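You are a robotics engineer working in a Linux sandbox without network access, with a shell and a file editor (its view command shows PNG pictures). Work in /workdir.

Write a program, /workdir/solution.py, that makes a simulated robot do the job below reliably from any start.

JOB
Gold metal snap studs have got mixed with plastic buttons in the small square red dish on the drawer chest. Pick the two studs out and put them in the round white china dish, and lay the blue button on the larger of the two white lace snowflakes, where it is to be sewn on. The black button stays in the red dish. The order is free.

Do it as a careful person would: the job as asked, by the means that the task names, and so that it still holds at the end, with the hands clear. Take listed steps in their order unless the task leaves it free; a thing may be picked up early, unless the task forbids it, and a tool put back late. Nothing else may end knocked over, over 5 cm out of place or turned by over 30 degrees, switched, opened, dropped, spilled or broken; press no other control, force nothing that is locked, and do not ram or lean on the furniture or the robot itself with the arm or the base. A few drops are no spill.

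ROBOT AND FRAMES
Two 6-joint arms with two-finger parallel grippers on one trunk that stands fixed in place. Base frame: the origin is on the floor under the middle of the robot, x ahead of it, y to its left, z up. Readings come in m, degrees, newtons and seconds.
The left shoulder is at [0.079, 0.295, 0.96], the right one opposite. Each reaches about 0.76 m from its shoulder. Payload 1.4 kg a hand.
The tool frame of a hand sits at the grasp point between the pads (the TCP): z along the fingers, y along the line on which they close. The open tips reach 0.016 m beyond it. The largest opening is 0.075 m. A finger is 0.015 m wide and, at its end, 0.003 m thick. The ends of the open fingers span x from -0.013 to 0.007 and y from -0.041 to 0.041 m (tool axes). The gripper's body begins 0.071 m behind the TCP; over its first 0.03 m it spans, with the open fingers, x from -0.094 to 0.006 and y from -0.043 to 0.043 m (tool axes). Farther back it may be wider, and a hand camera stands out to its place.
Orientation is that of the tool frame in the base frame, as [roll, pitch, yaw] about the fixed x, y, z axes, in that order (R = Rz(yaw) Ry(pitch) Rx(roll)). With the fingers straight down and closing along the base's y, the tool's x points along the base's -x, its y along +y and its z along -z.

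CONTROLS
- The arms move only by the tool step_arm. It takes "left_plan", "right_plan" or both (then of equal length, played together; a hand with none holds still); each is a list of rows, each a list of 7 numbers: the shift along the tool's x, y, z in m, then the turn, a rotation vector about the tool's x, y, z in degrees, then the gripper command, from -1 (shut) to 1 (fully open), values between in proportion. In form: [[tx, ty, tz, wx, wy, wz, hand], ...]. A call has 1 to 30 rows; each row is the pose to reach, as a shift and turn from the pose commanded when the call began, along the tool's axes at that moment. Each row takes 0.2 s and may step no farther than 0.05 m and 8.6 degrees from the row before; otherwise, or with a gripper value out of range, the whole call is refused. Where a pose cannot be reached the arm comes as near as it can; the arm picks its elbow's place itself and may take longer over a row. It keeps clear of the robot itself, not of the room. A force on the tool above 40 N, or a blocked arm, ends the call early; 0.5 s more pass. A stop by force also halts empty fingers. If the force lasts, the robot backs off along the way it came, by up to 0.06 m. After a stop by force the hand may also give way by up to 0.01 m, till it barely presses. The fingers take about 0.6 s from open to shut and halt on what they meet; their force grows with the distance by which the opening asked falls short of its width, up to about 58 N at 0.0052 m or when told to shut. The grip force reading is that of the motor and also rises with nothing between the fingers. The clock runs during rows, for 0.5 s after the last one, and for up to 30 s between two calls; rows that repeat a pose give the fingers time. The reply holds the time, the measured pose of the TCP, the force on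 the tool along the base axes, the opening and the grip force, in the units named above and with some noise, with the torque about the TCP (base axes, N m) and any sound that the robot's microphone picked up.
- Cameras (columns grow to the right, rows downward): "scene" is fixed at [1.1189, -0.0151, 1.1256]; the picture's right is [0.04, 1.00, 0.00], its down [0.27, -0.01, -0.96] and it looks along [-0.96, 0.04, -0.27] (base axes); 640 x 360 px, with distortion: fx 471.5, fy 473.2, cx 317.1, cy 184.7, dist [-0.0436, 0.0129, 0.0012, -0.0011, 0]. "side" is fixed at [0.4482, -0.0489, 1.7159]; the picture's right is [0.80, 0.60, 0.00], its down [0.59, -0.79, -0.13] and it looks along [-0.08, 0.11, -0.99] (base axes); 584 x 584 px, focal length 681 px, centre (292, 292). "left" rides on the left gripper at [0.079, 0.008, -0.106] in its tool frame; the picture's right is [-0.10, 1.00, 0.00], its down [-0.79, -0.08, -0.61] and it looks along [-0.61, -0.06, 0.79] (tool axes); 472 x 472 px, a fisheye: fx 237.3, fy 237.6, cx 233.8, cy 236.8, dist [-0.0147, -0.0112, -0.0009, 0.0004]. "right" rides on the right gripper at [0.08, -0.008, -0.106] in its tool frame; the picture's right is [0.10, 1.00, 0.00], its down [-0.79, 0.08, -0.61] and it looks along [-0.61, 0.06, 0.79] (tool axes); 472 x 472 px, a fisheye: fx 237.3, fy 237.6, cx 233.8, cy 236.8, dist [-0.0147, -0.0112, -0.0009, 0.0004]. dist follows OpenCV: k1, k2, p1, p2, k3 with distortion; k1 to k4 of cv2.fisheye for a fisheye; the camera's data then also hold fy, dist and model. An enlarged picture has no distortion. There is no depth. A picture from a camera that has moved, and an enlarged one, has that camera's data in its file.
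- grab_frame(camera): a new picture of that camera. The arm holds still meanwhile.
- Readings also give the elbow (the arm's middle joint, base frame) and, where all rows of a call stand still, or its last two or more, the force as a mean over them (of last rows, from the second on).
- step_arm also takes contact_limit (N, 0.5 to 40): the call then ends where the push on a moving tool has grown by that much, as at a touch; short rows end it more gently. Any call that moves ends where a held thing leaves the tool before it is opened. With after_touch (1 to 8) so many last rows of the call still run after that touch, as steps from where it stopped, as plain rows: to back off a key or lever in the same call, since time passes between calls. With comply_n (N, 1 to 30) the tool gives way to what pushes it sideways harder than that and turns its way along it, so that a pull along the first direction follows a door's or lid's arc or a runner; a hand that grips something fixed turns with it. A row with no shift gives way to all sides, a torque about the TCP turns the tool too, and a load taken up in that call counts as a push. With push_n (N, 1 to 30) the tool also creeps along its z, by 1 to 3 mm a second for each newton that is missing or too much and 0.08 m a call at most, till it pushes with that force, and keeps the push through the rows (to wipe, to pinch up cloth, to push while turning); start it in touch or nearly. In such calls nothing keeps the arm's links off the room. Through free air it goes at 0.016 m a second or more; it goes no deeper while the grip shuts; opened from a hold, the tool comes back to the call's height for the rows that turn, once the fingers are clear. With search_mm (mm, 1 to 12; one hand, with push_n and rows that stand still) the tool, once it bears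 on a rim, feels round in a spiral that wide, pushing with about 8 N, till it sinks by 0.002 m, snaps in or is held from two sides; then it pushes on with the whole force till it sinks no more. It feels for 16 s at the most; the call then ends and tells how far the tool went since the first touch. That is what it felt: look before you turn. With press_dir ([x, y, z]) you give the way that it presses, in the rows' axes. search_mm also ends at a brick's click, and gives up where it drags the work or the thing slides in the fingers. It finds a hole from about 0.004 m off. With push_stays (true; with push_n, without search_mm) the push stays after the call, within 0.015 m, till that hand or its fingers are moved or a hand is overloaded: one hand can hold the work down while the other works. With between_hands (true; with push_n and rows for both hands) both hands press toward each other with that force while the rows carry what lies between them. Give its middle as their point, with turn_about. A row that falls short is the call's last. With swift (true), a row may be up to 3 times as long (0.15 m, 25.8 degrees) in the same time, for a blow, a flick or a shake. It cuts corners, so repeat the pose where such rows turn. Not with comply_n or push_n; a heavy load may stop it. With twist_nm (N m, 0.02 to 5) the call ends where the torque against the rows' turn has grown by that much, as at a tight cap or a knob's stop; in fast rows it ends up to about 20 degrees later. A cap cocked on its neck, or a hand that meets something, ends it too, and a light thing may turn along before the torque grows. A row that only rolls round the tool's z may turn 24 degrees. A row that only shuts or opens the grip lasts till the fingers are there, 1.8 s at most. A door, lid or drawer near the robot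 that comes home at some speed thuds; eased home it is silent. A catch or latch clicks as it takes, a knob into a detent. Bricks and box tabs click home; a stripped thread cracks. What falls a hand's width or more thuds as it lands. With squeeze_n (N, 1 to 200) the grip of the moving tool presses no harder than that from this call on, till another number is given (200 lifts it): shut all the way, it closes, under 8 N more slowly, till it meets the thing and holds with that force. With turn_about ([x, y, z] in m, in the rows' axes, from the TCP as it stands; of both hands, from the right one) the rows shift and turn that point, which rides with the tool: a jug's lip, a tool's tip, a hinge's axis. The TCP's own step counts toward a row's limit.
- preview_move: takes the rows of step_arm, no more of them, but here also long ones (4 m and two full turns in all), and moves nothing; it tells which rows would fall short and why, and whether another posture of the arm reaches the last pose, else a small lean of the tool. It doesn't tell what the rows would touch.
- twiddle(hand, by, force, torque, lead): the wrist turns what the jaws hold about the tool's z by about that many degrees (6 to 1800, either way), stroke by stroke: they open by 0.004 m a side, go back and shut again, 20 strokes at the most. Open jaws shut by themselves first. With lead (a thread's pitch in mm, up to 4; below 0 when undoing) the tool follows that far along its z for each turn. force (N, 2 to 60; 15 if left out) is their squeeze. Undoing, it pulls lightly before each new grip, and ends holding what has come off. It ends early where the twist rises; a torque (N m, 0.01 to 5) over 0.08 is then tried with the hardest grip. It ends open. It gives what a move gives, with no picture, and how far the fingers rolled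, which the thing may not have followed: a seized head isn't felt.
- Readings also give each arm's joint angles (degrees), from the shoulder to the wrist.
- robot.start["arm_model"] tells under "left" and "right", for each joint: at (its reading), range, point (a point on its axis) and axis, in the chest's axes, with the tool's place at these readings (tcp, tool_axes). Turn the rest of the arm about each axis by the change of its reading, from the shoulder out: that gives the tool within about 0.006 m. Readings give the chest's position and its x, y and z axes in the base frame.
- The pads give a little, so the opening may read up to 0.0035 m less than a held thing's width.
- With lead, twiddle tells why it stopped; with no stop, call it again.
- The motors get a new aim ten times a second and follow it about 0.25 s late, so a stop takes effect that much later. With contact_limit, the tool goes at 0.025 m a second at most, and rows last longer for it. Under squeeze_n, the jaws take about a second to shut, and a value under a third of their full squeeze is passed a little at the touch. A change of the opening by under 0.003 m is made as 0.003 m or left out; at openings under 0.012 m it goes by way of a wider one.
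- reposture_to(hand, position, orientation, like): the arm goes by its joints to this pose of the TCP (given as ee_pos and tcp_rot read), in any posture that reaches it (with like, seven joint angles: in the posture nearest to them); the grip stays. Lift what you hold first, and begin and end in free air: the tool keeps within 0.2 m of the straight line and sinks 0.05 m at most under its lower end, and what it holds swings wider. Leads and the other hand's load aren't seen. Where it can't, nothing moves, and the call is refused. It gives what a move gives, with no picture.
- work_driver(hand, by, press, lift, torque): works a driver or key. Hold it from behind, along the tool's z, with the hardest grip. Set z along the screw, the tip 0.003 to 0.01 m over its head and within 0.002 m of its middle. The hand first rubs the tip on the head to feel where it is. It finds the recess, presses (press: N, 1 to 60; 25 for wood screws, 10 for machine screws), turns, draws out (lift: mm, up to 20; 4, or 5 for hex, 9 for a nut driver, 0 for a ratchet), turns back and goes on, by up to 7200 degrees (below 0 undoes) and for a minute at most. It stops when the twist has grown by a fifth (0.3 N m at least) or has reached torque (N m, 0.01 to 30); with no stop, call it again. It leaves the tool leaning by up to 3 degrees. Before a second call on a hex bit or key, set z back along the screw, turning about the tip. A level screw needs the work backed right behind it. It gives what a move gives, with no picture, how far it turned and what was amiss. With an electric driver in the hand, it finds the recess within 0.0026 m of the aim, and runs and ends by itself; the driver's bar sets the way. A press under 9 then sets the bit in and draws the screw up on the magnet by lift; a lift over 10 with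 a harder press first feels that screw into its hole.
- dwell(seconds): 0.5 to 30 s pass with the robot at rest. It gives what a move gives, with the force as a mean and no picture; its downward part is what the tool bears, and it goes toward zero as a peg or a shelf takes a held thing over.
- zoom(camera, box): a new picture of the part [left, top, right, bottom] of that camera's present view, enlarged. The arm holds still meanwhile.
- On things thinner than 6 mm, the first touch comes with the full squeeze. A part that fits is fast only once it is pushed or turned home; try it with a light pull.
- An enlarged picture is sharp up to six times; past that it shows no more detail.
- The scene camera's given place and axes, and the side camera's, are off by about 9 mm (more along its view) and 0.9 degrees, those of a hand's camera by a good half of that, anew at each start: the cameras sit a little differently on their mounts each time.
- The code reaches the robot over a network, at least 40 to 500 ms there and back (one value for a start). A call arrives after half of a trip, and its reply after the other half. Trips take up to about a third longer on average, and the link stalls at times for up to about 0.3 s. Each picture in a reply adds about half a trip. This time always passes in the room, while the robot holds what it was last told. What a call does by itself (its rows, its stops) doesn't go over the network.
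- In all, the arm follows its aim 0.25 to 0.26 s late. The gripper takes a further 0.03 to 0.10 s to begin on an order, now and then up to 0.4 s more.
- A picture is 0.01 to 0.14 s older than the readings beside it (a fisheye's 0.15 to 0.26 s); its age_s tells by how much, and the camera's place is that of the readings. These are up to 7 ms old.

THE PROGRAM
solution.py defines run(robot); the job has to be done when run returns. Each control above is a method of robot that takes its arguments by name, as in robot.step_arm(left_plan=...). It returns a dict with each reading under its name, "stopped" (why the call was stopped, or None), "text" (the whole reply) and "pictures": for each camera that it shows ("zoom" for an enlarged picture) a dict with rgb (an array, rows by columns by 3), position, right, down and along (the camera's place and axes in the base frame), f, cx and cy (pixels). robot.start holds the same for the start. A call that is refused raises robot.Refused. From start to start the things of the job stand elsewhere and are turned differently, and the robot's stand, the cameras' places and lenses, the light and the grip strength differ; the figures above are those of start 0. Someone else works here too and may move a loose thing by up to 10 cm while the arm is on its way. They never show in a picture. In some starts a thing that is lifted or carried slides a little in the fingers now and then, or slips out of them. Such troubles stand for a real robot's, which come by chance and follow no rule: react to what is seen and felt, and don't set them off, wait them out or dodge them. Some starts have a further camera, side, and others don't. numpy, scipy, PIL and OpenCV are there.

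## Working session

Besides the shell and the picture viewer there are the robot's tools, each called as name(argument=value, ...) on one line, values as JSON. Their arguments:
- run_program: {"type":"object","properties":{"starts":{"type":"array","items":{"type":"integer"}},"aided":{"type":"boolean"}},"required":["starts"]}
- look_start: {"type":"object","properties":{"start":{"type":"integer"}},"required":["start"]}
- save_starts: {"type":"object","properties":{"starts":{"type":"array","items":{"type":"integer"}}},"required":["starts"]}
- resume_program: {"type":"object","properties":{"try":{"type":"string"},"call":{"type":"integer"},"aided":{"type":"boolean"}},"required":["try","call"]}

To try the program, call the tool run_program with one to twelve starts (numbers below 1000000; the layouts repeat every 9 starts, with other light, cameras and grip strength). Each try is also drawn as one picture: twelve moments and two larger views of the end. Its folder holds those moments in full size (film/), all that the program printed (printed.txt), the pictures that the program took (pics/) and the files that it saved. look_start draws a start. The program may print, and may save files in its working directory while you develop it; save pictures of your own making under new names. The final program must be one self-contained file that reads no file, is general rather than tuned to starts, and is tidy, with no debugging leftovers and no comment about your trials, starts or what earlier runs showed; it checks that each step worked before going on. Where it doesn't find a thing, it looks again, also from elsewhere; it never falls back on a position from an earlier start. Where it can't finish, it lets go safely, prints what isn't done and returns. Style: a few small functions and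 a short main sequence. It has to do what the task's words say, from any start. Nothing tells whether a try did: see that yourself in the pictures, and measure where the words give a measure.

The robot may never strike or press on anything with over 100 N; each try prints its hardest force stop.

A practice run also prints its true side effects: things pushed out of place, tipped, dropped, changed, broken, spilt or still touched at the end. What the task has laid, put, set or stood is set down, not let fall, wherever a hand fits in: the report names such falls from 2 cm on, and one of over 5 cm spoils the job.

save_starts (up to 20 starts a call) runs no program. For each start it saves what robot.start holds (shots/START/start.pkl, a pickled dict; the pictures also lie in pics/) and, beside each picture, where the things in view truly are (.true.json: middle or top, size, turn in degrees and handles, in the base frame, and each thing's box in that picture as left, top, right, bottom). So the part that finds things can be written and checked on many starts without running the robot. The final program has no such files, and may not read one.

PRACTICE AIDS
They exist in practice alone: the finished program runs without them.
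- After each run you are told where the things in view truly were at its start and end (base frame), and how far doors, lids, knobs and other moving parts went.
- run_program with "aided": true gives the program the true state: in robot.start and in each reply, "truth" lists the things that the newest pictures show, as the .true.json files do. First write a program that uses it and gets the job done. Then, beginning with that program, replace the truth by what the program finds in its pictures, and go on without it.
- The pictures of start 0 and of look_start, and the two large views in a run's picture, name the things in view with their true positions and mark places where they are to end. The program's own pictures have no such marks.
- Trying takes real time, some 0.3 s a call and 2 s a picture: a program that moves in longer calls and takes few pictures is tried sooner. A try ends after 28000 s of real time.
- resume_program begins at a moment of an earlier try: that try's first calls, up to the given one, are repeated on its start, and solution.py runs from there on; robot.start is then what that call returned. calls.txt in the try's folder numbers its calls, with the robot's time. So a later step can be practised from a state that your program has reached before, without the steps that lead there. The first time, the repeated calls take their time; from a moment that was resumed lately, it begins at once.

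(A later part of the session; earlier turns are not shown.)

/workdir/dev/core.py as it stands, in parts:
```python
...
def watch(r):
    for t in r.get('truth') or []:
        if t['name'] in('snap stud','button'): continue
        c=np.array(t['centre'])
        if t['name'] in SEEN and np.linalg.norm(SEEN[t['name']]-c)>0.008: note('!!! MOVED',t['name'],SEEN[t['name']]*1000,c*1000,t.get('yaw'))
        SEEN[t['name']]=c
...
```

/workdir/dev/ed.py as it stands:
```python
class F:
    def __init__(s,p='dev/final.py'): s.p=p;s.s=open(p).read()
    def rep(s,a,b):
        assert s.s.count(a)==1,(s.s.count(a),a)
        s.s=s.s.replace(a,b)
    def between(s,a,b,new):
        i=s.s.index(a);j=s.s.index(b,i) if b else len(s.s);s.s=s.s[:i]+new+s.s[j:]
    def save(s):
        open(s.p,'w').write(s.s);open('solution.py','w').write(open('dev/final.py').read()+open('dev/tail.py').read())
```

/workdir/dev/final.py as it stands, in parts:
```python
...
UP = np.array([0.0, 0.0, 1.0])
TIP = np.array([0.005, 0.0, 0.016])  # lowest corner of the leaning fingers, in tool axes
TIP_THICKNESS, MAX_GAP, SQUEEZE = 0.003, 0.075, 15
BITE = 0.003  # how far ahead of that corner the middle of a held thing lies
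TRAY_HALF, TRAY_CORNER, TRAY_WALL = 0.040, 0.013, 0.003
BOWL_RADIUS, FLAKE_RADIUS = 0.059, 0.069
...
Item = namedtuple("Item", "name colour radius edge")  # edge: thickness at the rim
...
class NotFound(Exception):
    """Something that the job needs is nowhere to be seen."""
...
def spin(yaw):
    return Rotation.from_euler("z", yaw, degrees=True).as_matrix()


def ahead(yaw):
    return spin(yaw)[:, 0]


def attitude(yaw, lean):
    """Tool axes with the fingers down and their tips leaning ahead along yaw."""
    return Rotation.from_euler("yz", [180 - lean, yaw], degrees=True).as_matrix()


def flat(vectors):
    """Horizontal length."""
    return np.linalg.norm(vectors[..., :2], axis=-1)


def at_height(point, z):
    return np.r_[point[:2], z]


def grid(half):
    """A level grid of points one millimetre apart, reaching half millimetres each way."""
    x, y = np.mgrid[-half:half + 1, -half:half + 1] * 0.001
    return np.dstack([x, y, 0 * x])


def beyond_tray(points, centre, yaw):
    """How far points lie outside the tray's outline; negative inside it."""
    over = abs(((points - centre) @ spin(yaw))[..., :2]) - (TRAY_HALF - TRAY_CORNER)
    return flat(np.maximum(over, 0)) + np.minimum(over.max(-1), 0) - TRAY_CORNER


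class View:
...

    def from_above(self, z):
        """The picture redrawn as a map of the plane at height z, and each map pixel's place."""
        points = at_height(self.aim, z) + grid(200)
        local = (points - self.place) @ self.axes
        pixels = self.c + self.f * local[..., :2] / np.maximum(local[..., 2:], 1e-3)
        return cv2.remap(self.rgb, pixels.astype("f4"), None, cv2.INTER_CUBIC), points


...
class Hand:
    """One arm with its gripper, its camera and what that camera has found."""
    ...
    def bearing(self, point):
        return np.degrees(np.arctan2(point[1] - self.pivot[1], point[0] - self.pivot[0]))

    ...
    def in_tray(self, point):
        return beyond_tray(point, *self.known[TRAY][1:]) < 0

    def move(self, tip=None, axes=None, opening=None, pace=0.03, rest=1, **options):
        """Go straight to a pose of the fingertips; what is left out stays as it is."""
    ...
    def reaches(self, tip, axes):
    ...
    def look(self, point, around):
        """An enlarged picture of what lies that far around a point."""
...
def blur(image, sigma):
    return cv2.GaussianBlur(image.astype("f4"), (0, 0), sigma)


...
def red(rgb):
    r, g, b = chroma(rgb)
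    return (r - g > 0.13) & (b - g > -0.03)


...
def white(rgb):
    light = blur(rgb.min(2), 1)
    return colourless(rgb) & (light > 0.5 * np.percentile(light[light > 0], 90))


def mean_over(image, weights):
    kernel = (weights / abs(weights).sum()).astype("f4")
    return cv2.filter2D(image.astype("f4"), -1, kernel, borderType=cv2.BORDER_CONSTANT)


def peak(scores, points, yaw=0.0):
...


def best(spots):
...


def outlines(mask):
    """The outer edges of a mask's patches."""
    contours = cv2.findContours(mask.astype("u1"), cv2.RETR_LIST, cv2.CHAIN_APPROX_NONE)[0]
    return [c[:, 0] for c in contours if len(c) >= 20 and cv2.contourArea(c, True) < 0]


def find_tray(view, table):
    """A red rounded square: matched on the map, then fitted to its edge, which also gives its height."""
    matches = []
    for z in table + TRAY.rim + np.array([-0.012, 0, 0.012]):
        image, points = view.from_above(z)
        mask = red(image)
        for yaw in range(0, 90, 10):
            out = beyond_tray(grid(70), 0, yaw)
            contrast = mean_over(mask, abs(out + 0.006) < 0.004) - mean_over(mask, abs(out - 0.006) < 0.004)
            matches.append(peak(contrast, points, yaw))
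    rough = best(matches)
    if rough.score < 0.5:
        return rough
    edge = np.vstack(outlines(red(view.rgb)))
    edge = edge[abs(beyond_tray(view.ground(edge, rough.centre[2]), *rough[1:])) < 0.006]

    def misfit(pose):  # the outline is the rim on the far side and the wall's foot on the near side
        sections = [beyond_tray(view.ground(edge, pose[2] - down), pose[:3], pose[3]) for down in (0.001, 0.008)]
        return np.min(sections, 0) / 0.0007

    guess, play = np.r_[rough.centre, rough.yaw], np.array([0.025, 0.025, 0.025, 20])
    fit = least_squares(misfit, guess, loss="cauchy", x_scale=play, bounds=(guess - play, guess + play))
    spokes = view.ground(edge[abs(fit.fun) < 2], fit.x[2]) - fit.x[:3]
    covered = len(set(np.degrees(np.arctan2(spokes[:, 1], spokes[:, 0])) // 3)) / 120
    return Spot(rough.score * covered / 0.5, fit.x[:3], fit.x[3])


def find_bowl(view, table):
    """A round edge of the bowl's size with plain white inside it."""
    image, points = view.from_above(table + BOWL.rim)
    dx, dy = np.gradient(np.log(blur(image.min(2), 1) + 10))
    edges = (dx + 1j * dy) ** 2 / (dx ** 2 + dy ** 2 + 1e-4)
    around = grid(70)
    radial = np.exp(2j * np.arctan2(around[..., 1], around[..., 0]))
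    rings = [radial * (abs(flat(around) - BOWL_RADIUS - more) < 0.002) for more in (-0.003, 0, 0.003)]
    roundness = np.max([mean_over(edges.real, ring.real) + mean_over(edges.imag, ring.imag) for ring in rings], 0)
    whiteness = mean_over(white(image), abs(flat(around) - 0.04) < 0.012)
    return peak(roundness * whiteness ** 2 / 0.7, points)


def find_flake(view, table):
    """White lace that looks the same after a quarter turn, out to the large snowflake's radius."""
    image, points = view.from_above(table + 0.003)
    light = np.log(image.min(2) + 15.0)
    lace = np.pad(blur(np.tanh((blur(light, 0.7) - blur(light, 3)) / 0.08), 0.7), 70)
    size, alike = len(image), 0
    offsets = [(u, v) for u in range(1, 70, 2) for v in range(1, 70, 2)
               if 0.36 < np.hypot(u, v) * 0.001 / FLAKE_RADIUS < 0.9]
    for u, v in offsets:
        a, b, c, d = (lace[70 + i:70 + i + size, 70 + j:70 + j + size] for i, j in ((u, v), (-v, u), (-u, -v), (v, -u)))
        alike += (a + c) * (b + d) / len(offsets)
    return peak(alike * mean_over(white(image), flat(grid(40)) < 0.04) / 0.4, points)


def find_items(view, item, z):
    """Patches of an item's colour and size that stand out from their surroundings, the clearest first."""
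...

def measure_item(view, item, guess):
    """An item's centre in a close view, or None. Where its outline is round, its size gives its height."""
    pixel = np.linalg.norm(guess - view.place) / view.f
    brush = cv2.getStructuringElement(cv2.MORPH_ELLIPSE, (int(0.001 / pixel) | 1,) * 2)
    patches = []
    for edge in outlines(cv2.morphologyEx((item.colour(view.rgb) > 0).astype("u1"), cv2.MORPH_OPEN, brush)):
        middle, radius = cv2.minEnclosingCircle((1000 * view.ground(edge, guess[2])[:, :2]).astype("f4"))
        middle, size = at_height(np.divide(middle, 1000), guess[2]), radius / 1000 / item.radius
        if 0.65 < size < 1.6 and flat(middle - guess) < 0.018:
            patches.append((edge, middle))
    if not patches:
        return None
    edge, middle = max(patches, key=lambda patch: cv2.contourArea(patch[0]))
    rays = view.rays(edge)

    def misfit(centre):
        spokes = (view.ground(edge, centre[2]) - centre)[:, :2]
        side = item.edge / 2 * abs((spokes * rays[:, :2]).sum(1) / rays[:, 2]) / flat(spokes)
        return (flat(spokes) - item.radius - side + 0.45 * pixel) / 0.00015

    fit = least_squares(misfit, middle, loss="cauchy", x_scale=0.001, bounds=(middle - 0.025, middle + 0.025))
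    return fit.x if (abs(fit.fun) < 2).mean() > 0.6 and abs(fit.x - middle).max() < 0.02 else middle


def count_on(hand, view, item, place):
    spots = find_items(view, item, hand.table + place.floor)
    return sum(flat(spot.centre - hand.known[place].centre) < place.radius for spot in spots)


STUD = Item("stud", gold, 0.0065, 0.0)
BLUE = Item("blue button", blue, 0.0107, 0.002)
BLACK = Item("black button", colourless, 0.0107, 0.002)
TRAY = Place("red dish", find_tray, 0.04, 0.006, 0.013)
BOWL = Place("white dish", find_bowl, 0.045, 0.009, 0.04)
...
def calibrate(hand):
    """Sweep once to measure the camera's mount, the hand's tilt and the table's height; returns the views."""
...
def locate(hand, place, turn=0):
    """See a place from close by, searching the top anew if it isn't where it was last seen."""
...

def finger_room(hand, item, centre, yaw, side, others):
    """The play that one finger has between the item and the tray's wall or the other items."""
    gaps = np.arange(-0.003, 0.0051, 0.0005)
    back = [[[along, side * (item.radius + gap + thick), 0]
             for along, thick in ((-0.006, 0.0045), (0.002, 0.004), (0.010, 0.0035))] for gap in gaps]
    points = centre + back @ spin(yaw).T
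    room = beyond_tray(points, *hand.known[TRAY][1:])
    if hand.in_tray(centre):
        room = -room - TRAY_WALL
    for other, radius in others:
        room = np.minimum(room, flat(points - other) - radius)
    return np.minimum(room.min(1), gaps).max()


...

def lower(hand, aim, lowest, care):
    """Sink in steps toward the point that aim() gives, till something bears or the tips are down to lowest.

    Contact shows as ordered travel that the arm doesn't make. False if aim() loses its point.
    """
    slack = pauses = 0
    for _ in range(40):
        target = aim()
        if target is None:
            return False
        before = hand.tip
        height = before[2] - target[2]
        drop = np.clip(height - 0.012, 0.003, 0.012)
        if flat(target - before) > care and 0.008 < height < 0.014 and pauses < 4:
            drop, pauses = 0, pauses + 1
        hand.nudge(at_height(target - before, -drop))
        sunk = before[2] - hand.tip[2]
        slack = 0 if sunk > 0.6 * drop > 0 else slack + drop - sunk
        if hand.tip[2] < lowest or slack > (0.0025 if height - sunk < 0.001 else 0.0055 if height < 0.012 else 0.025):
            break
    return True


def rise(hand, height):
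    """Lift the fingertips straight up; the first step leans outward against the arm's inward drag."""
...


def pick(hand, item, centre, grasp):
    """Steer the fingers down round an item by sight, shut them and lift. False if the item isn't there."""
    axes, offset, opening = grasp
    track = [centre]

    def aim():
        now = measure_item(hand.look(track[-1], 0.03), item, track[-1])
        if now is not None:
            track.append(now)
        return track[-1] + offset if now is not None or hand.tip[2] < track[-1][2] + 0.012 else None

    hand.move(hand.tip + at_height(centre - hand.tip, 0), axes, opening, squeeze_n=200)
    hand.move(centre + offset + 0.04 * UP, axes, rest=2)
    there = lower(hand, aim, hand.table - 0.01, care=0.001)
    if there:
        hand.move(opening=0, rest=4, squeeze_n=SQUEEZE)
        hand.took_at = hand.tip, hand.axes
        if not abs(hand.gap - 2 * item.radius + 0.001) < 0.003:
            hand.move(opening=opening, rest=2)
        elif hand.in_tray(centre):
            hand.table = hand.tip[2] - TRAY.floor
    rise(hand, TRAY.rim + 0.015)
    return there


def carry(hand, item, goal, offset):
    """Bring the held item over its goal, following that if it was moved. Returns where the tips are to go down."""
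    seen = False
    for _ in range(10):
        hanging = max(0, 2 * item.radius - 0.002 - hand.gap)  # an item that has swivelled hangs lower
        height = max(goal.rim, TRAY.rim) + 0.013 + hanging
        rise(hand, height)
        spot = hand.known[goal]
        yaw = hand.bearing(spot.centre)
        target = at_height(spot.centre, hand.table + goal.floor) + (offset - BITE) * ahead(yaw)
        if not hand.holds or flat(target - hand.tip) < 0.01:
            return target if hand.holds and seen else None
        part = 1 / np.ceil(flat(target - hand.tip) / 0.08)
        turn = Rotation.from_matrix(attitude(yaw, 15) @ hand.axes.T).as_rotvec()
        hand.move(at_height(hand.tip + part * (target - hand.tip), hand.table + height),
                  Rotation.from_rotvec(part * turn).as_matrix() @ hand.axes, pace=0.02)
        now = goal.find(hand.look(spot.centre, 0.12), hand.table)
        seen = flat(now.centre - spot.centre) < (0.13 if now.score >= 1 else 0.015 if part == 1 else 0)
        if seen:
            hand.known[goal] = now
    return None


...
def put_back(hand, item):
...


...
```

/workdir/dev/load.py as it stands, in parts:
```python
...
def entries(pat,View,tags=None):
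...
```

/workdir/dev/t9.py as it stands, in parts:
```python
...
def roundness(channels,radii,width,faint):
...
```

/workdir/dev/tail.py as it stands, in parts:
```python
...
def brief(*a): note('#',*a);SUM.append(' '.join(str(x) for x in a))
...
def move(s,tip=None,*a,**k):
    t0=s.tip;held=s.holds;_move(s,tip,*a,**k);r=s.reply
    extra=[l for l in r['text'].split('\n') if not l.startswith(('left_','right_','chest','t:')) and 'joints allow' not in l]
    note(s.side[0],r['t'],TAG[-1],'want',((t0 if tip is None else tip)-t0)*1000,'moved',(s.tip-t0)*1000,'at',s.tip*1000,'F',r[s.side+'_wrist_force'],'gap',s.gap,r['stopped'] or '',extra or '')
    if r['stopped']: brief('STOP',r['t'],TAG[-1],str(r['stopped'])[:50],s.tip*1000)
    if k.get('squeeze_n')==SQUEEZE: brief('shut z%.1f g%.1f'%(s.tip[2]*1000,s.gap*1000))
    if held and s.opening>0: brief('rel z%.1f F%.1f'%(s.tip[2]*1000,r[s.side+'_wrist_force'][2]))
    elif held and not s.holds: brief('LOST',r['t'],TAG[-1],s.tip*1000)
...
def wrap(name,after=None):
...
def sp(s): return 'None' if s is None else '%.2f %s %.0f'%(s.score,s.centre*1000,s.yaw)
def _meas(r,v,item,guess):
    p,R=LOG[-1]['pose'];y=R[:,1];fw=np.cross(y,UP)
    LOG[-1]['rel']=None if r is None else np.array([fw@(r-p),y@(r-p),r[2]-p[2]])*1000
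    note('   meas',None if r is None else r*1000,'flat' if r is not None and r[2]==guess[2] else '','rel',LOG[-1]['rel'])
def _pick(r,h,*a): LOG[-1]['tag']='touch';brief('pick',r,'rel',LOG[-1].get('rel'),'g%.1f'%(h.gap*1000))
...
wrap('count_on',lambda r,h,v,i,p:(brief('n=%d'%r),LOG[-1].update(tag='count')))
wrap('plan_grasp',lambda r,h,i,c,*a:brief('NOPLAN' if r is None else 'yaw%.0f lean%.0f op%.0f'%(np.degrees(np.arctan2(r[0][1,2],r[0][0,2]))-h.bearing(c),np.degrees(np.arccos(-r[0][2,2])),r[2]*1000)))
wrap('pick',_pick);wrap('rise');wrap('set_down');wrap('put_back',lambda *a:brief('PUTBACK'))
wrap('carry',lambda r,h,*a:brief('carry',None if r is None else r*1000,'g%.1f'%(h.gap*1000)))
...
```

View /workdir/dev/a.png

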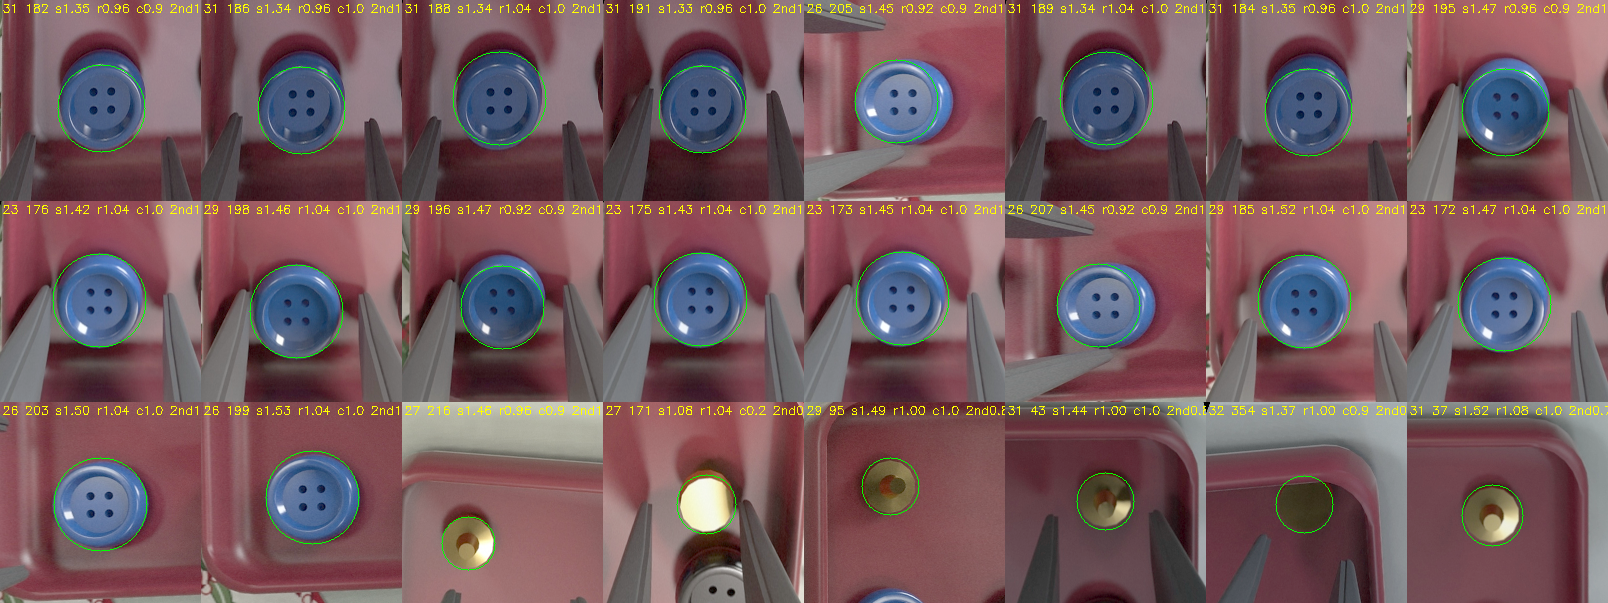

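```bash
cd /workdir && cp dev/final.py dev/final_v8.py && python - <<'E'
import sys;sys.path.insert(0,'dev')
from ed import F
f=F()
f.between('TIP = np.array','TRAY_HALF','''TIP = np.array([0.005, 0.0, 0.016])  # the corner of the fingers' ends that the camera sees, in tool axes
TIP_WIDTH, TIP_THICKNESS, MAX_GAP, SQUEEZE = 0.012, 0.003, 0.075, 15
FINGER = np.array([(0.12 * up, 0, -up) for up in (0.04, 0.03, 0.007, 0.004, 0)] + [(-TIP_WIDTH / 2, 0, 0)]
                  + [(-TIP_WIDTH - up, 0, -up) for up in (0, 0.004, 0.007, 0.02, 0.035)])  # outline from TIP
''')
f.between('def grid(half)','def beyond_tray','''def grid(half, step=0.001):
    """A level grid of points, reaching half steps each way."""
    x, y = np.mgrid[-half:half + 1, -half:half + 1] * step
    return np.dstack([x, y, 0 * x])


''')
f.rep('def from_above(self, z):','def from_above(self, z, half=200, step=0.001):')
f.rep('at_height(self.aim, z) + grid(200)','at_height(self.aim, z) + grid(half, step)')
f.between('def outlines(mask)','def find_tray','''def roundness(channels, radii, width, faint):
    """For each pixel, how well the edges round it follow a circle of one of these radii; 1.5 at best."""
    slopes = [np.gradient(channel) for channel in channels]
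    edges = sum((dx + 1j * dy) ** 2 for dx, dy in slopes) / (np.sum(np.square(slopes), (0, 1)) + faint ** 2)
    around = grid(int(max(radii) + width), 1)
    radial = np.exp(2j * np.arctan2(around[..., 1], around[..., 0]))
    rings = [radial * (abs(flat(around) - radius) < width) for radius in radii]
    return np.max([mean_over(edges.real, ring.real) + mean_over(edges.imag, ring.imag) for ring in rings], 0)


''')
f.rep('''    edge = np.vstack(outlines(red(view.rgb)))
''','''    contours = cv2.findContours(red(view.rgb).astype("u1"), cv2.RETR_LIST, cv2.CHAIN_APPROX_NONE)[0]
    edge = np.vstack([c[:, 0] for c in contours if len(c) >= 20 and cv2.contourArea(c, True) < 0])
''')
f.between('    dx, dy = np.gradient(np.log(blur(image.min(2)','def find_flake','''    rim = roundness([np.log(blur(image.min(2), 1) + 10)], 1000 * BOWL_RADIUS + np.array([-3, 0, 3]), 2, 0.01)
    whiteness = mean_over(white(image), abs(flat(grid(70)) - 0.04) < 0.012)
    return peak(rim * whiteness ** 2 / 0.7, points)


''')
f.between('def measure_item','def count_on','''def measure_item(view, item):
    """The exact centre of the item that a close view is aimed at, from its round edge; None if it isn't there."""
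    step = 0.00025
    image, points = view.from_above(view.aim[2], 140, step)
    light = np.log(blur(image, 1.2) + 8)
    tints = np.moveaxis(light - 0.7 * light.mean(2, keepdims=True), 2, 0)
    rim = roundness(tints, np.array([0.94, 0.98, 1.02, 1.06, 1.1]) * item.radius / step, 1, 0.02)
    coloured = mean_over(item.colour(image) > 0, flat(grid(50, step)) < item.radius)
    spot = peak(rim * np.minimum(1, 0.5 + 2 * coloured) / 0.7 - 15 * flat(points - view.aim), points)
    return spot.centre if spot.score >= 1 else None


''')
f.between('STUD = Item','TRAY = Place','''STUD = Item("stud", gold, 0.0065, 0.0007)
BLUE = Item("blue button", blue, 0.0107, 0.002)
BLACK = Item("black button", colourless, 0.0107, 0.002)
''')
f.between('def finger_room','def lower','''def clearance(hand, points, others):
    """How far points are from the tray's wall, the bowl and the other items, sideways or overhead."""
    height = points[..., 2] - hand.table
    wall = abs(beyond_tray(points, *hand.known[TRAY][1:]) + TRAY_WALL / 2) - TRAY_WALL / 2
    rooms = [np.maximum(wall, height - TRAY.rim)]
    rooms += [np.maximum(flat(points - centre) - radius, points[..., 2] - centre[2]) for centre, radius in others]
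    return np.min(rooms, 0)


def risk(room):
    return np.exp(-room / 0.001)


def fit_fingers(hand, item, centre, others, yaw, lean):
    """The safest way round an item in this attitude: its risk, the fingertips' offset and the opening.

    The bite is how far along the fingers' ends the item lies; leaning ends soon pass over a thin item.
    """
    bites, gaps = np.arange(0.0005, TIP_WIDTH, 0.001), np.arange(0.001, 0.0051, 0.0005)
    bite, side, gap, outer, _, _ = np.ix_(bites, [1, -1], gaps, [0, 0.5, 1], [0], [0])
    across = side * (item.radius + outer * (gap + TIP_THICKNESS - 0.1 * FINGER[:, 2:]))
    points = centre - item.edge * UP - bite * ahead(yaw) + across * ahead(yaw + 90) + FINGER @ attitude(yaw, lean).T
    fingers = risk(gaps) + risk(clearance(hand, points, others).min((3, 4)))
    deepest = min(TIP_WIDTH, item.edge / np.tan(np.radians(lean)))
    risks = fingers.min(2).sum(1) + risk(bites) + risk(deepest - bites)
    choice = risks.argmin()
    left, right = gaps[fingers[choice].argmin(1)]
    return risks[choice], spin(yaw) @ [-bites[choice], (left - right) / 2, -item.edge], 2 * item.radius + left + right


def plan_grasp(hand, item, centre, view, turn):
    """Tool axes, offset and opening of the safest grasp that the arm reaches and the camera can watch."""
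    others = [(spot.centre + 0.004 * UP, kind.radius) for kind in (STUD, BLUE, BLACK)
              for spot in find_items(view, kind, centre[2])
              if spot.score > 0.6 and flat(spot.centre - centre) > 1.5 * item.radius]
    bowl = [(hand.known[BOWL].centre, BOWL_RADIUS + 0.003)] if BOWL in hand.known else []
    options = []
    for aside in range(-110, 111, 10):
        for lean in (3, 6, 10, 15, 20, 25, 30):
            yaw = hand.bearing(centre) + aside
            danger, offset, opening = fit_fingers(hand, item, centre, others + bowl, yaw, lean)
            sight = centre + np.outer([0.1, 0.2, 0.3, 0.4], attitude(yaw, lean) @ hand.eye)
            danger += risk(clearance(hand, sight, bowl).min() + 0.003) + 0.0003 * abs(aside - turn) + 0.001 * lean
            options.append((danger, attitude(yaw, lean), offset, opening))
    for danger, *grasp in sorted(options, key=lambda option: option[0]):
        if danger < risk(-0.006) and hand.reaches(centre + 0.03 * UP, grasp[0]):
            return grasp
    return None


''')
f.rep("slack > (0.0025 if height - sunk < 0.001 else 0.0055 if height < 0.012 else 0.025)","slack > (0.0055 if height < 0.012 else 0.025)")
f.between('def pick(','def carry(','''def grip(hand, item, opening):
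    """Shut the fingers, and open them again unless they stop at the item's width."""
    hand.move(opening=0, rest=4, squeeze_n=SQUEEZE)
    hand.took_at = hand.tip, hand.axes
    if not abs(hand.gap - 2 * item.radius + 0.001) < 0.003:
        hand.move(opening=opening, rest=2)
    elif hand.in_tray(hand.tip):
        hand.table = hand.tip[2] - TRAY.floor


def pick(hand, item, centre, grasp):
    """Steer the fingers down round an item by sight, shut them and lift. False if the item isn't there."""
    axes, offset, opening = grasp

    def aim():
        nonlocal centre
        seen = measure_item(hand.look(centre, 0.03), item)
        centre = centre if seen is None else seen
        return None if seen is None and hand.tip[2] > centre[2] + 0.012 else centre + offset

    hand.move(hand.tip + at_height(centre - hand.tip, 0), axes, opening, squeeze_n=200)
    hand.move(centre + offset + 0.04 * UP, axes, rest=2)
    for allowed in (0.002, 0.002, np.inf):
        there = settled = lower(hand, aim, hand.table - 0.01, care=0.001)
        if there:  # the touch tells the floor's height, and with it where the item truly lies
            centre = at_height(centre, min(hand.tip[2], hand.table + TRAY.floor + 0.002) + item.edge)
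            aim()
            settled = flat(centre + offset - hand.tip) < allowed
        if settled:
            grip(hand, item, opening)
        rise(hand, TRAY.rim + 0.015)
        if settled or not there:
            break
    return there


''')
f.rep("(offset - BITE) * ahead(yaw)","(offset - TIP_WIDTH / 2) * ahead(yaw)")
f.rep("attitude(yaw, 15) @ hand.axes.T","attitude(yaw, 10) @ hand.axes.T")
f.save()
t=F('dev/tail.py')
t.rep("def _meas(r,v,item,guess):","def _meas(r,v,item):")
t.rep(""",'flat' if r is not None and r[2]==guess[2] else '','rel'""",",'rel'")
t.between("wrap('plan_grasp'","wrap('pick'","""def _plan(r,h,i,c,*a):
    if r is None: return brief('NOPLAN')
    yaw=np.degrees(np.arctan2(r[0][1,2],r[0][0,2]))
    brief('yaw%.0f lean%.0f b%.1f op%.0f'%(yaw-h.bearing(c),np.degrees(np.arccos(-r[0][2,2])),-r[1]@ahead(yaw)*1000,r[2]*1000))
wrap('plan_grasp',_plan)
wrap('lower',lambda r,h,*a:TAG[-1]=='pick' and brief('z%.1f'%(h.tip[2]*1000) if r else 'gone'))
""")
t.rep("brief('shut z%.1f g%.1f'%(s.tip[2]*1000,s.gap*1000))","brief('shut g%.1f'%(s.gap*1000))")
t.save()
E
cat > dev/exp1.py <<'E'

# ---- grasp window experiment
def deliver(hand,item,count,goal):
    if hand.side=='left': raise NotFound('skip')
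    views=calibrate(hand)
    hand.known={p:best(p.find(v,hand.table) for v in views) for p in (TRAY,goal)}
    locate(hand,TRAY);hand.table=hand.known[TRAY].centre[2]-TRAY.rim;brief('seen floor %.1f'%((hand.table+TRAY.floor)*1000))
    rng=np.random.default_rng(int(hand.robot.start['left_ee_pos'][0]*1e4))
    trials=[(3,6),(3,3),(6,3),(3,9),(10,1),(3,0),(20,0),(6,6),(30,0),(3,12),(20,-2),(10,-2),(20,2),(30,2),(10,4),(6,9),(3,6),(3,6),(3,6),(3,6)]
    home=None
    for lean,bite in trials:
        view=locate(hand,TRAY)
        spots=[s for s in find_items(view,item,hand.table+TRAY.floor) if hand.in_tray(s.centre)]
        if not spots: brief('none');break
        spot=min(spots[:2],key=lambda s:flat(s.centre-hand.pivot))
        T=[t for t in hand.robot.grab_frame(camera='right')['truth'] if t['name']=='snap stud']
        t=min(T,key=lambda t:flat(np.array(t['centre'])-hand.pivot))
        brief('\n  lean',lean,'bite',bite,'tilt',t['tilt'],'wall %.0f'%(-1000*beyond_tray(spot.centre,*hand.known[TRAY][1:])-3))
        g=plan_grasp(hand,item,spot.centre,view,0)
        yaw=np.degrees(np.arctan2(g[0][1,2],g[0][0,2]))
        if not hand.reaches(spot.centre+0.03*UP,attitude(yaw,lean)): yaw=hand.bearing(spot.centre)
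        pick(hand,item,spot.centre,(attitude(yaw,lean),spin(yaw)@[-bite/1000,0,-item.edge],g[2]))
        R=hand.took_at[1];brief('lean%.1f roll%.1f'%(np.degrees(np.arcsin(-R[2,0])),np.degrees(np.arcsin(R[2,1]))))
        if home is None: home=spot.centre-hand.known[TRAY].centre
        if hand.holds:
            tip,ax=hand.took_at;hand.took_at=tip+at_height(home+hand.known[TRAY].centre-spot.centre,0),ax
            put_back(hand,item)
        rise(hand,BOWL.rim+0.02)
    return True
E
cat dev/final.py dev/tail.py dev/exp1.py > solution.py; python -c "
import sys;sys.path.insert(0,'dev')
import pickle,time,types
from final import *
from load import entries
st=pickle.load(open('shots/0/start.pkl','rb'))
h=Hand(types.SimpleNamespace(start=st),'right')
n=0
for l,v in entries('runs/008_*',View,('locate',)):
    if l['side']!='right' or (l['run'] not in('27','32') and l['t']>40): continue
    s=find_tray(v,l['table'])
    if s.score<1 or flat(s.centre-v.aim)>0.03: continue
    h.known={TRAY:s};h.table=s.centre[2]-TRAY.rim;h.pivot=l['pivot']
    for sp in [x for x in find_items(v,STUD,h.table+TRAY.floor) if h.in_tray(x.centre)][:1]:
        t=time.time();r=plan_grasp(h,STUD,sp.centre,v,0);yaw=np.degrees(np.arctan2(r[0][1,2],r[0][0,2]))
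        print(l['run'],l['t'],'wall %.1f reach %.3f'%(-1000*beyond_tray(sp.centre,*s[1:])-3,flat(sp.centre-h.pivot)),'yaw%.0f lean%.0f b%.1f op%.0f'%(yaw-h.bearing(sp.centre),np.degrees(np.arccos(-r[0][2,2])),-r[1]@ahead(yaw)*1000,r[2]*1000),'%.1fs'%(time.time()-t))
"
```

```text
23 19.2 wall 18.5 reach 0.507 yaw-90 lean3 b4.5 op22 2.3s
23 26.0 wall 18.6 reach 0.506 yaw-60 lean3 b4.5 op22 3.5s
26 24.2 wall 18.7 reach 0.473 yaw-40 lean3 b5.5 op22 3.8s
26 32.3 wall 18.2 reach 0.451 yaw-30 lean3 b5.5 op22 4.1s
27 16.6 wall 18.2 reach 0.544 yaw20 lean15 b1.5 op20 2.8s
27 23.1 wall 18.4 reach 0.545 yaw20 lean15 b1.5 op21 3.7s
27 52.6 wall 13.1 reach 0.567 yaw-50 lean30 b0.5 op20 3.4s
27 67.5 wall 12.7 reach 0.567 yaw-50 lean30 b0.5 op19 3.8s
27 82.2 wall 11.4 reach 0.568 yaw-50 lean30 b0.5 op23 3.4s
27 97.2 wall 13.2 reach 0.564 yaw-50 lean30 b0.5 op20 3.7s
27 126.5 wall 16.2 reach 0.569 yaw-40 lean25 b0.5 op20 3.6s
27 141.4 wall 16.0 reach 0.570 yaw-40 lean25 b0.5 op20 3.6s
27 158.2 wall 17.8 reach 0.565 yaw-50 lean25 b0.5 op22 4.3s
27 209.0 wall 18.4 reach 0.530 yaw110 lean3 b7.5 op22 3.3s
28 18.1 wall 18.6 reach 0.504 yaw-50 lean3 b5.5 op22 3.0s
28 25.2 wall 18.7 reach 0.504 yaw-50 lean3 b5.5 op22 3.2s
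29 20.3 wall 18.7 reach 0.467 yaw40 lean3 b7.5 op22 3.0s
29 28.2 wall 18.7 reach 0.466 yaw-50 lean3 b5.5 op22 3.4s
30 24.8 wall 18.5 reach 0.502 yaw50 lean3 b7.5 op22 3.1s
30 33.5 wall 19.0 reach 0.502 yaw-50 lean3 b5.5 op22 2.7s
31 22.1 wall 18.0 reach 0.471 yaw50 lean3 b7.5 op22 2.2s
31 29.7 wall 18.1 reach 0.471 yaw-40 lean3 b5.5 op22 2.3s
32 23.4 wall 17.7 reach 0.505 yaw-60 lean3 b4.5 op22 2.7s
32 30.9 wall 18.6 reach 0.482 yaw50 lean3 b5.5 op23 2.3s
32 71.4 wall 17.7 reach 0.505 yaw-60 lean3 b4.5 op22 2.6s
32 134.8 wall 10.1 reach 0.483 yaw-40 lean3 b4.5 op23 2.9s
32 171.5 wall 6.0 reach 0.489 yaw-40 lean3 b1.5 op23 2.8s
32 217.0 wall 8.3 reach 0.493 yaw-40 lean3 b3.5 op23 3.3s
32 260.4 wall 7.2 reach 0.492 yaw-40 lean3 b2.5 op23 2.7s
32 299.7 wall 6.0 reach 0.490 yaw-40 lean3 b1.5 op20 2.9s
32 342.0 wall 7.8 reach 0.493 yaw-50 lean3 b1.5 op18 3.3s
32 382.8 wall 4.8 reach 0.500 yaw50 lean3 b1.5 op23 3.1s
32 426.6 wall 4.5 reach 0.507 yaw40 lean6 b1.5 op23 2.9s
32 473.8 wall 4.9 reach 0.515 yaw-20 lean10 b1.5 op23 3.7s
```

run_program(starts=[2,7,4,1], aided=true)

```text
start 2: the program ran to its end; ended at 1391 s after 1070 calls; force stops 0; side effects: snowflake small was pushed out of place; picture: runs/010_start2/film.png
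truly, at the start (base frame, m): snap stud middle [0.382, 0.028, 0.767], turned -90.0 degrees; bead dish middle [0.408, -0.201, 0.78], turned 67.0 degrees; snap stud middle [0.382, -0.008, 0.767], turned -90.0 degrees; button middle [0.418, -0.008, 0.767], turned -90.0 degrees; large lace snowflake middle [0.42, 0.191, 0.763], turned -78.0 degrees; button middle [0.418, 0.028, 0.766], turned -90.0 degrees; small lace snowflake middle [0.466, 0.095, 0.763], turned -85.0 degrees; stud dish middle [0.4, 0.01, 0.767], turned -90.0 degrees; christmas stocking middle [0.5, -0.061, 0.762], its own corners [[0.512, 0.169, 0.763], [0.381, -0.214, 0.763], [0.681, -0.004, 0.763], [0.593, 0.124, 0.764]], 100% lying open; top chest drawer middle [0.518, 0.03, 0.684], slid to 0.0 (shut 0.0, open 0.344); lace bowl middle [0.63, -0.191, 0.778], turned -78.0 degrees; tumbler ruler middle [0.683, 0.151, 0.859], turned -62.0 degrees; quilted placemat middle [0.63, 0.127, 0.761], its own corners [[0.422, 0.275, 0.762], [0.564, -0.104, 0.762], [0.849, -0.018, 0.762], [0.694, 0.36, 0.762]], 100% lying open; wrought easel middle [0.697, 0.154, 0.887], turned -62.0 degrees
truly, at the end (base frame, m): snap stud middle [0.418, 0.04, 0.766], turned -109.0 degrees; bead dish middle [0.408, -0.201, 0.78], turned 67.0 degrees; snap stud middle [0.408, 0.007, 0.766], turned -92.0 degrees; button middle [0.429, 0.0, 0.766], turned -100.0 degrees; large lace snowflake middle [0.422, 0.198, 0.763], turned -67.0 degrees; lace house middle [0.524, -0.493, 0.813], turned -57.0 degrees; button middle [0.449, 0.036, 0.766], turned -76.0 degrees; table runner middle [0.443, -0.555, 0.746], its own corners [[-0.01, -0.377, 0.746], [-0.01, -0.74, 0.746], [0.896, -0.74, 0.746], [0.896, -0.362, 0.746]],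 100% lying open; small lace snowflake middle [0.528, 0.091, 0.765], turned 35.0 degrees; stud dish middle [0.423, 0.019, 0.766], turned -114.0 degrees; christmas stocking middle [0.5, -0.061, 0.763], its own corners [[0.513, 0.169, 0.763], [0.381, -0.214, 0.763], [0.681, -0.004, 0.763], [0.592, 0.123, 0.764]], 100% lying open; lace card middle [0.648, -0.464, 0.819], turned -90.0 degrees; lace bowl middle [0.63, -0.191, 0.778], turned -78.0 degrees; tumbler ruler middle [0.683, 0.151, 0.859], turned -62.0 degrees; quilted placemat middle [0.63, 0.127, 0.761], its own corners [[0.422, 0.274, 0.762], [0.564, -0.104, 0.762], [0.849, -0.018, 0.762], [0.694, 0.36, 0.762]], 100% lying open; wrought easel middle [0.697, 0.154, 0.887], turned -62.0 degrees
truly, parts that move: top chest drawer slides from 0 (shut) to 344 (open) mm: 0 at the start, 0 to 0 on the way, 0 at the end; second chest drawer slides from 0 (shut) to 344 (open) mm: 0 at the start, 0 to 0 on the way, 0 at the end; third chest drawer slides from 0 (shut) to 344 (open) mm: 0 at the start, 0 to 0 on the way, 0 at the end
Not done: moving the blue button, as the skip is not to be found.

start 7: the program ran to its end; ended at 822 s after 824 calls; force stops 0; side effects: stud dish was pushed out of place; snowflake small was pushed out of place; picture: runs/010_start7/film.png
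truly, at the start (base frame, m): snap stud middle [0.382, -0.022, 0.767], turned -90.0 degrees; bead dish middle [0.412, -0.277, 0.779], turned 5.0 degrees; snap stud middle [0.382, -0.058, 0.767], turned -90.0 degrees; button middle [0.418, -0.058, 0.767], turned -90.0 degrees; large lace snowflake middle [0.42, 0.141, 0.763], turned -78.0 degrees; stud dish middle [0.4, -0.04, 0.767], turned -90.0 degrees; button middle [0.418, -0.022, 0.766], turned -90.0 degrees; christmas stocking middle [0.5, -0.111, 0.762], its own corners [[0.512, 0.119, 0.763], [0.382, -0.266, 0.761], [0.681, -0.054, 0.763], [0.593, 0.074, 0.764]], 100% lying open; small lace snowflake middle [0.466, 0.045, 0.763], turned -85.0 degrees; top chest drawer middle [0.518, -0.02, 0.684], slid to 0.0 (shut 0.0, open 0.344); lace bowl middle [0.63, -0.241, 0.778], turned -78.0 degrees; tumbler ruler middle [0.683, 0.101, 0.859], turned -62.0 degrees; quilted placemat middle [0.63, 0.077, 0.761], its own corners [[0.422, 0.225, 0.762], [0.564, -0.154, 0.762], [0.849, -0.068, 0.762], [0.694, 0.31, 0.762]], 100% lying open
truly, at the end (base frame, m): snap stud middle [0.406, 0.004, 0.766], turned -38.0 degrees; bead dish middle [0.412, -0.277, 0.779], turned 5.0 degrees; snap stud middle [0.414, -0.009, 0.766], turned 23.0 degrees; button middle [0.431, -0.002, 0.766], turned -59.0 degrees; large lace snowflake middle [0.415, 0.179, 0.763], turned -61.0 degrees; small lace snowflake middle [0.477, 0.101, 0.766], turned -89.0 degrees; christmas stocking middle [0.501, -0.111, 0.762], its own corners [[0.518, 0.122, 0.763], [0.382, -0.266, 0.761], [0.683, -0.054, 0.763], [0.593, 0.073, 0.766]], 100% lying open; button middle [0.433, 0.024, 0.766], turned -63.0 degrees; lace house middle [0.524, -0.543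, 0.813], turned -57.0 degrees; lace bowl middle [0.63, -0.241, 0.778], turned -78.0 degrees; stud dish middle [0.443, 0.001, 0.766], turned -58.0 degrees; table runner middle [0.443, -0.605, 0.746], its own corners [[-0.01, -0.427, 0.746], [-0.01, -0.79, 0.746], [0.896, -0.79, 0.746], [0.896, -0.412, 0.746]], 100% lying open; lace card middle [0.648, -0.514, 0.819], turned -90.0 degrees; tumbler ruler middle [0.683, 0.101, 0.859], turned -62.0 degrees
truly, parts that move: top chest drawer slides from 0 (shut) to 344 (open) mm: 0 at the start, 0 to 0 on the way, 0 at the end; second chest drawer slides from 0 (shut) to 344 (open) mm: 0 at the start, 0 to 0 on the way, 0 at the end; third chest drawer slides from 0 (shut) to 344 (open) mm: 0 at the start, 0 to 0 on the way, 0 at the end
Not done: moving the stud, as the red dish is not to be found.
Not done: moving the blue button, as the skip is not to be found.

start 4: the program ran to its end; ended at 1312 s after 1069 calls; force stops 0; side effects: none; picture: runs/010_start4/film.png
truly, at the start (base frame, m): snap stud middle [0.432, -0.022, 0.767], turned -90.0 degrees; bead dish middle [0.473, -0.259, 0.78], turned -176.0 degrees; snap stud middle [0.432, -0.058, 0.767], turned -90.0 degrees; button middle [0.468, -0.058, 0.767], turned -90.0 degrees; large lace snowflake middle [0.47, 0.141, 0.763], turned -78.0 degrees; button middle [0.468, -0.022, 0.766], turned -90.0 degrees; stud dish middle [0.45, -0.04, 0.767], turned -90.0 degrees; small lace snowflake middle [0.516, 0.045, 0.763], turned -85.0 degrees; christmas stocking middle [0.55, -0.111, 0.762], its own corners [[0.562, 0.119, 0.763], [0.431, -0.266, 0.762], [0.731, -0.054, 0.763], [0.643, 0.074, 0.764]], 100% lying open; top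 chest drawer middle [0.568, -0.02, 0.684], slid to 0.0 (shut 0.0, open 0.344); tumbler ruler middle [0.733, 0.101, 0.859], turned -62.0 degrees; quilted placemat middle [0.68, 0.077, 0.761], its own corners [[0.472, 0.225, 0.762], [0.614, -0.154, 0.762], [0.899, -0.068, 0.762], [0.744, 0.31, 0.762]], 100% lying open
truly, at the end (base frame, m): snap stud middle [0.458, -0.056, 0.766], turned -87.0 degrees; bead dish middle [0.474, -0.259, 0.78], turned -177.0 degrees; snap stud middle [0.46, -0.099, 0.765], turned 117.0 degrees; button middle [0.491, -0.044, 0.766], turned -80.0 degrees; large lace snowflake middle [0.47, 0.141, 0.763], turned -78.0 degrees; stud dish middle [0.474, -0.04, 0.766], turned -79.0 degrees; christmas stocking middle [0.551, -0.112, 0.763], its own corners [[0.563, 0.119, 0.763], [0.431, -0.265, 0.763], [0.732, -0.053, 0.763], [0.639, 0.072, 0.767]], 100% lying open; small lace snowflake middle [0.517, 0.047, 0.763], turned -83.0 degrees; button middle [0.482, -0.015, 0.766], turned -76.0 degrees; lace house middle [0.574, -0.543, 0.813], turned -57.0 degrees; table runner middle [0.493, -0.605, 0.746], its own corners [[0.04, -0.428, 0.746], [0.04, -0.79, 0.746], [0.946, -0.79, 0.746], [0.946, -0.412, 0.746]], 100% lying open; lace bowl middle [0.68, -0.241, 0.778], turned -78.0 degrees
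truly, parts that move: top chest drawer slides from 0 (shut) to 344 (open) mm: 0 at the start, 0 to 0 on the way, 0 at the end; second chest drawer slides from 0 (shut) to 344 (open) mm: 0 at the start, 0 to 0 on the way, 0 at the end; third chest drawer slides from 0 (shut) to 344 (open) mm: 0 at the start, 0 to 0 on the way, 0 at the end
Not done: moving the blue button, as the skip is not to be found.

start 1: the program ran to its end; ended at 1019 s after 1137 calls; force stops 0; side effects: none; picture: runs/010_start1/film.png
truly, at the start (base frame, m): snap stud middle [0.432, 0.028, 0.767], turned -90.0 degrees; bead dish middle [0.46, -0.198, 0.78], turned 158.0 degrees; snap stud middle [0.432, -0.008, 0.767], turned -90.0 degrees; button middle [0.468, -0.008, 0.767], turned -90.0 degrees; large lace snowflake middle [0.47, 0.191, 0.763], turned -78.0 degrees; stud dish middle [0.45, 0.01, 0.767], turned -90.0 degrees; button middle [0.468, 0.028, 0.766], turned -90.0 degrees; small lace snowflake middle [0.516, 0.095, 0.763], turned -85.0 degrees; christmas stocking middle [0.55, -0.061, 0.762], its own corners [[0.562, 0.169, 0.763], [0.431, -0.216, 0.762], [0.731, -0.004, 0.763], [0.643, 0.124, 0.764]], 100% lying open; top chest drawer middle [0.568, 0.03, 0.684], slid to 0.0 (shut 0.0, open 0.344); lace bowl middle [0.68, -0.191, 0.778], turned -78.0 degrees; quilted placemat middle [0.68, 0.127, 0.761], its own corners [[0.472, 0.275, 0.762], [0.614, -0.104, 0.762], [0.899, -0.018, 0.762], [0.744, 0.36, 0.762]], 100% lying open; tumbler ruler middle [0.733, 0.151, 0.859], turned -62.0 degrees
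truly, at the end (base frame, m): snap stud middle [0.442, 0.017, 0.767], turned -94.0 degrees; bead dish middle [0.46, -0.197, 0.78], turned 158.0 degrees; snap stud middle [0.447, -0.027, 0.768], turned -22.0 degrees; button middle [0.47, -0.013, 0.767], turned -93.0 degrees; large lace snowflake middle [0.47, 0.191, 0.763], turned -78.0 degrees; small lace snowflake middle [0.516, 0.095, 0.763], turned -85.0 degrees; lace house middle [0.574, -0.493, 0.813], turned -57.0 degrees; button middle [0.466, 0.013, 0.766], turned -85.0 degrees; stud dish middle [0.464, -0.012, 0.767], turned -93.0 degrees; table runner middle [0.493, -0.555, 0.746], its own corners [[0.04, -0.378, 0.746], [0.04, -0.74, 0.746], [0.946, -0.74, 0.746], [0.946, -0.362, 0.746]], 100% lying open; christmas stocking middle [0.55, -0.062, 0.763], its own corners [[0.563, 0.17, 0.763], [0.432, -0.216, 0.762], [0.73, -0.002, 0.763], [0.636, 0.121, 0.768]], 100% lying open; lace card middle [0.698, -0.464, 0.819], turned -90.0 degrees; lace bowl middle [0.68, -0.191, 0.778], turned -78.0 degrees
truly, parts that move: top chest drawer slides from 0 (shut) to 344 (open) mm: 0 at the start, 0 to 0 on the way, 0 at the end; second chest drawer slides from 0 (shut) to 344 (open) mm: 0 at the start, 0 to 0 on the way, 0 at the end; third chest drawer slides from 0 (shut) to 344 (open) mm: 0 at the start, 0 to 0 on the way, 0 at the end; fourth chest drawer slides from 0 (shut) to 344 (open) mm: -0 at the start, -0 to -0 on the way, -0 at the end
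Not done: moving the blue button, as the skip is not to be found.
```

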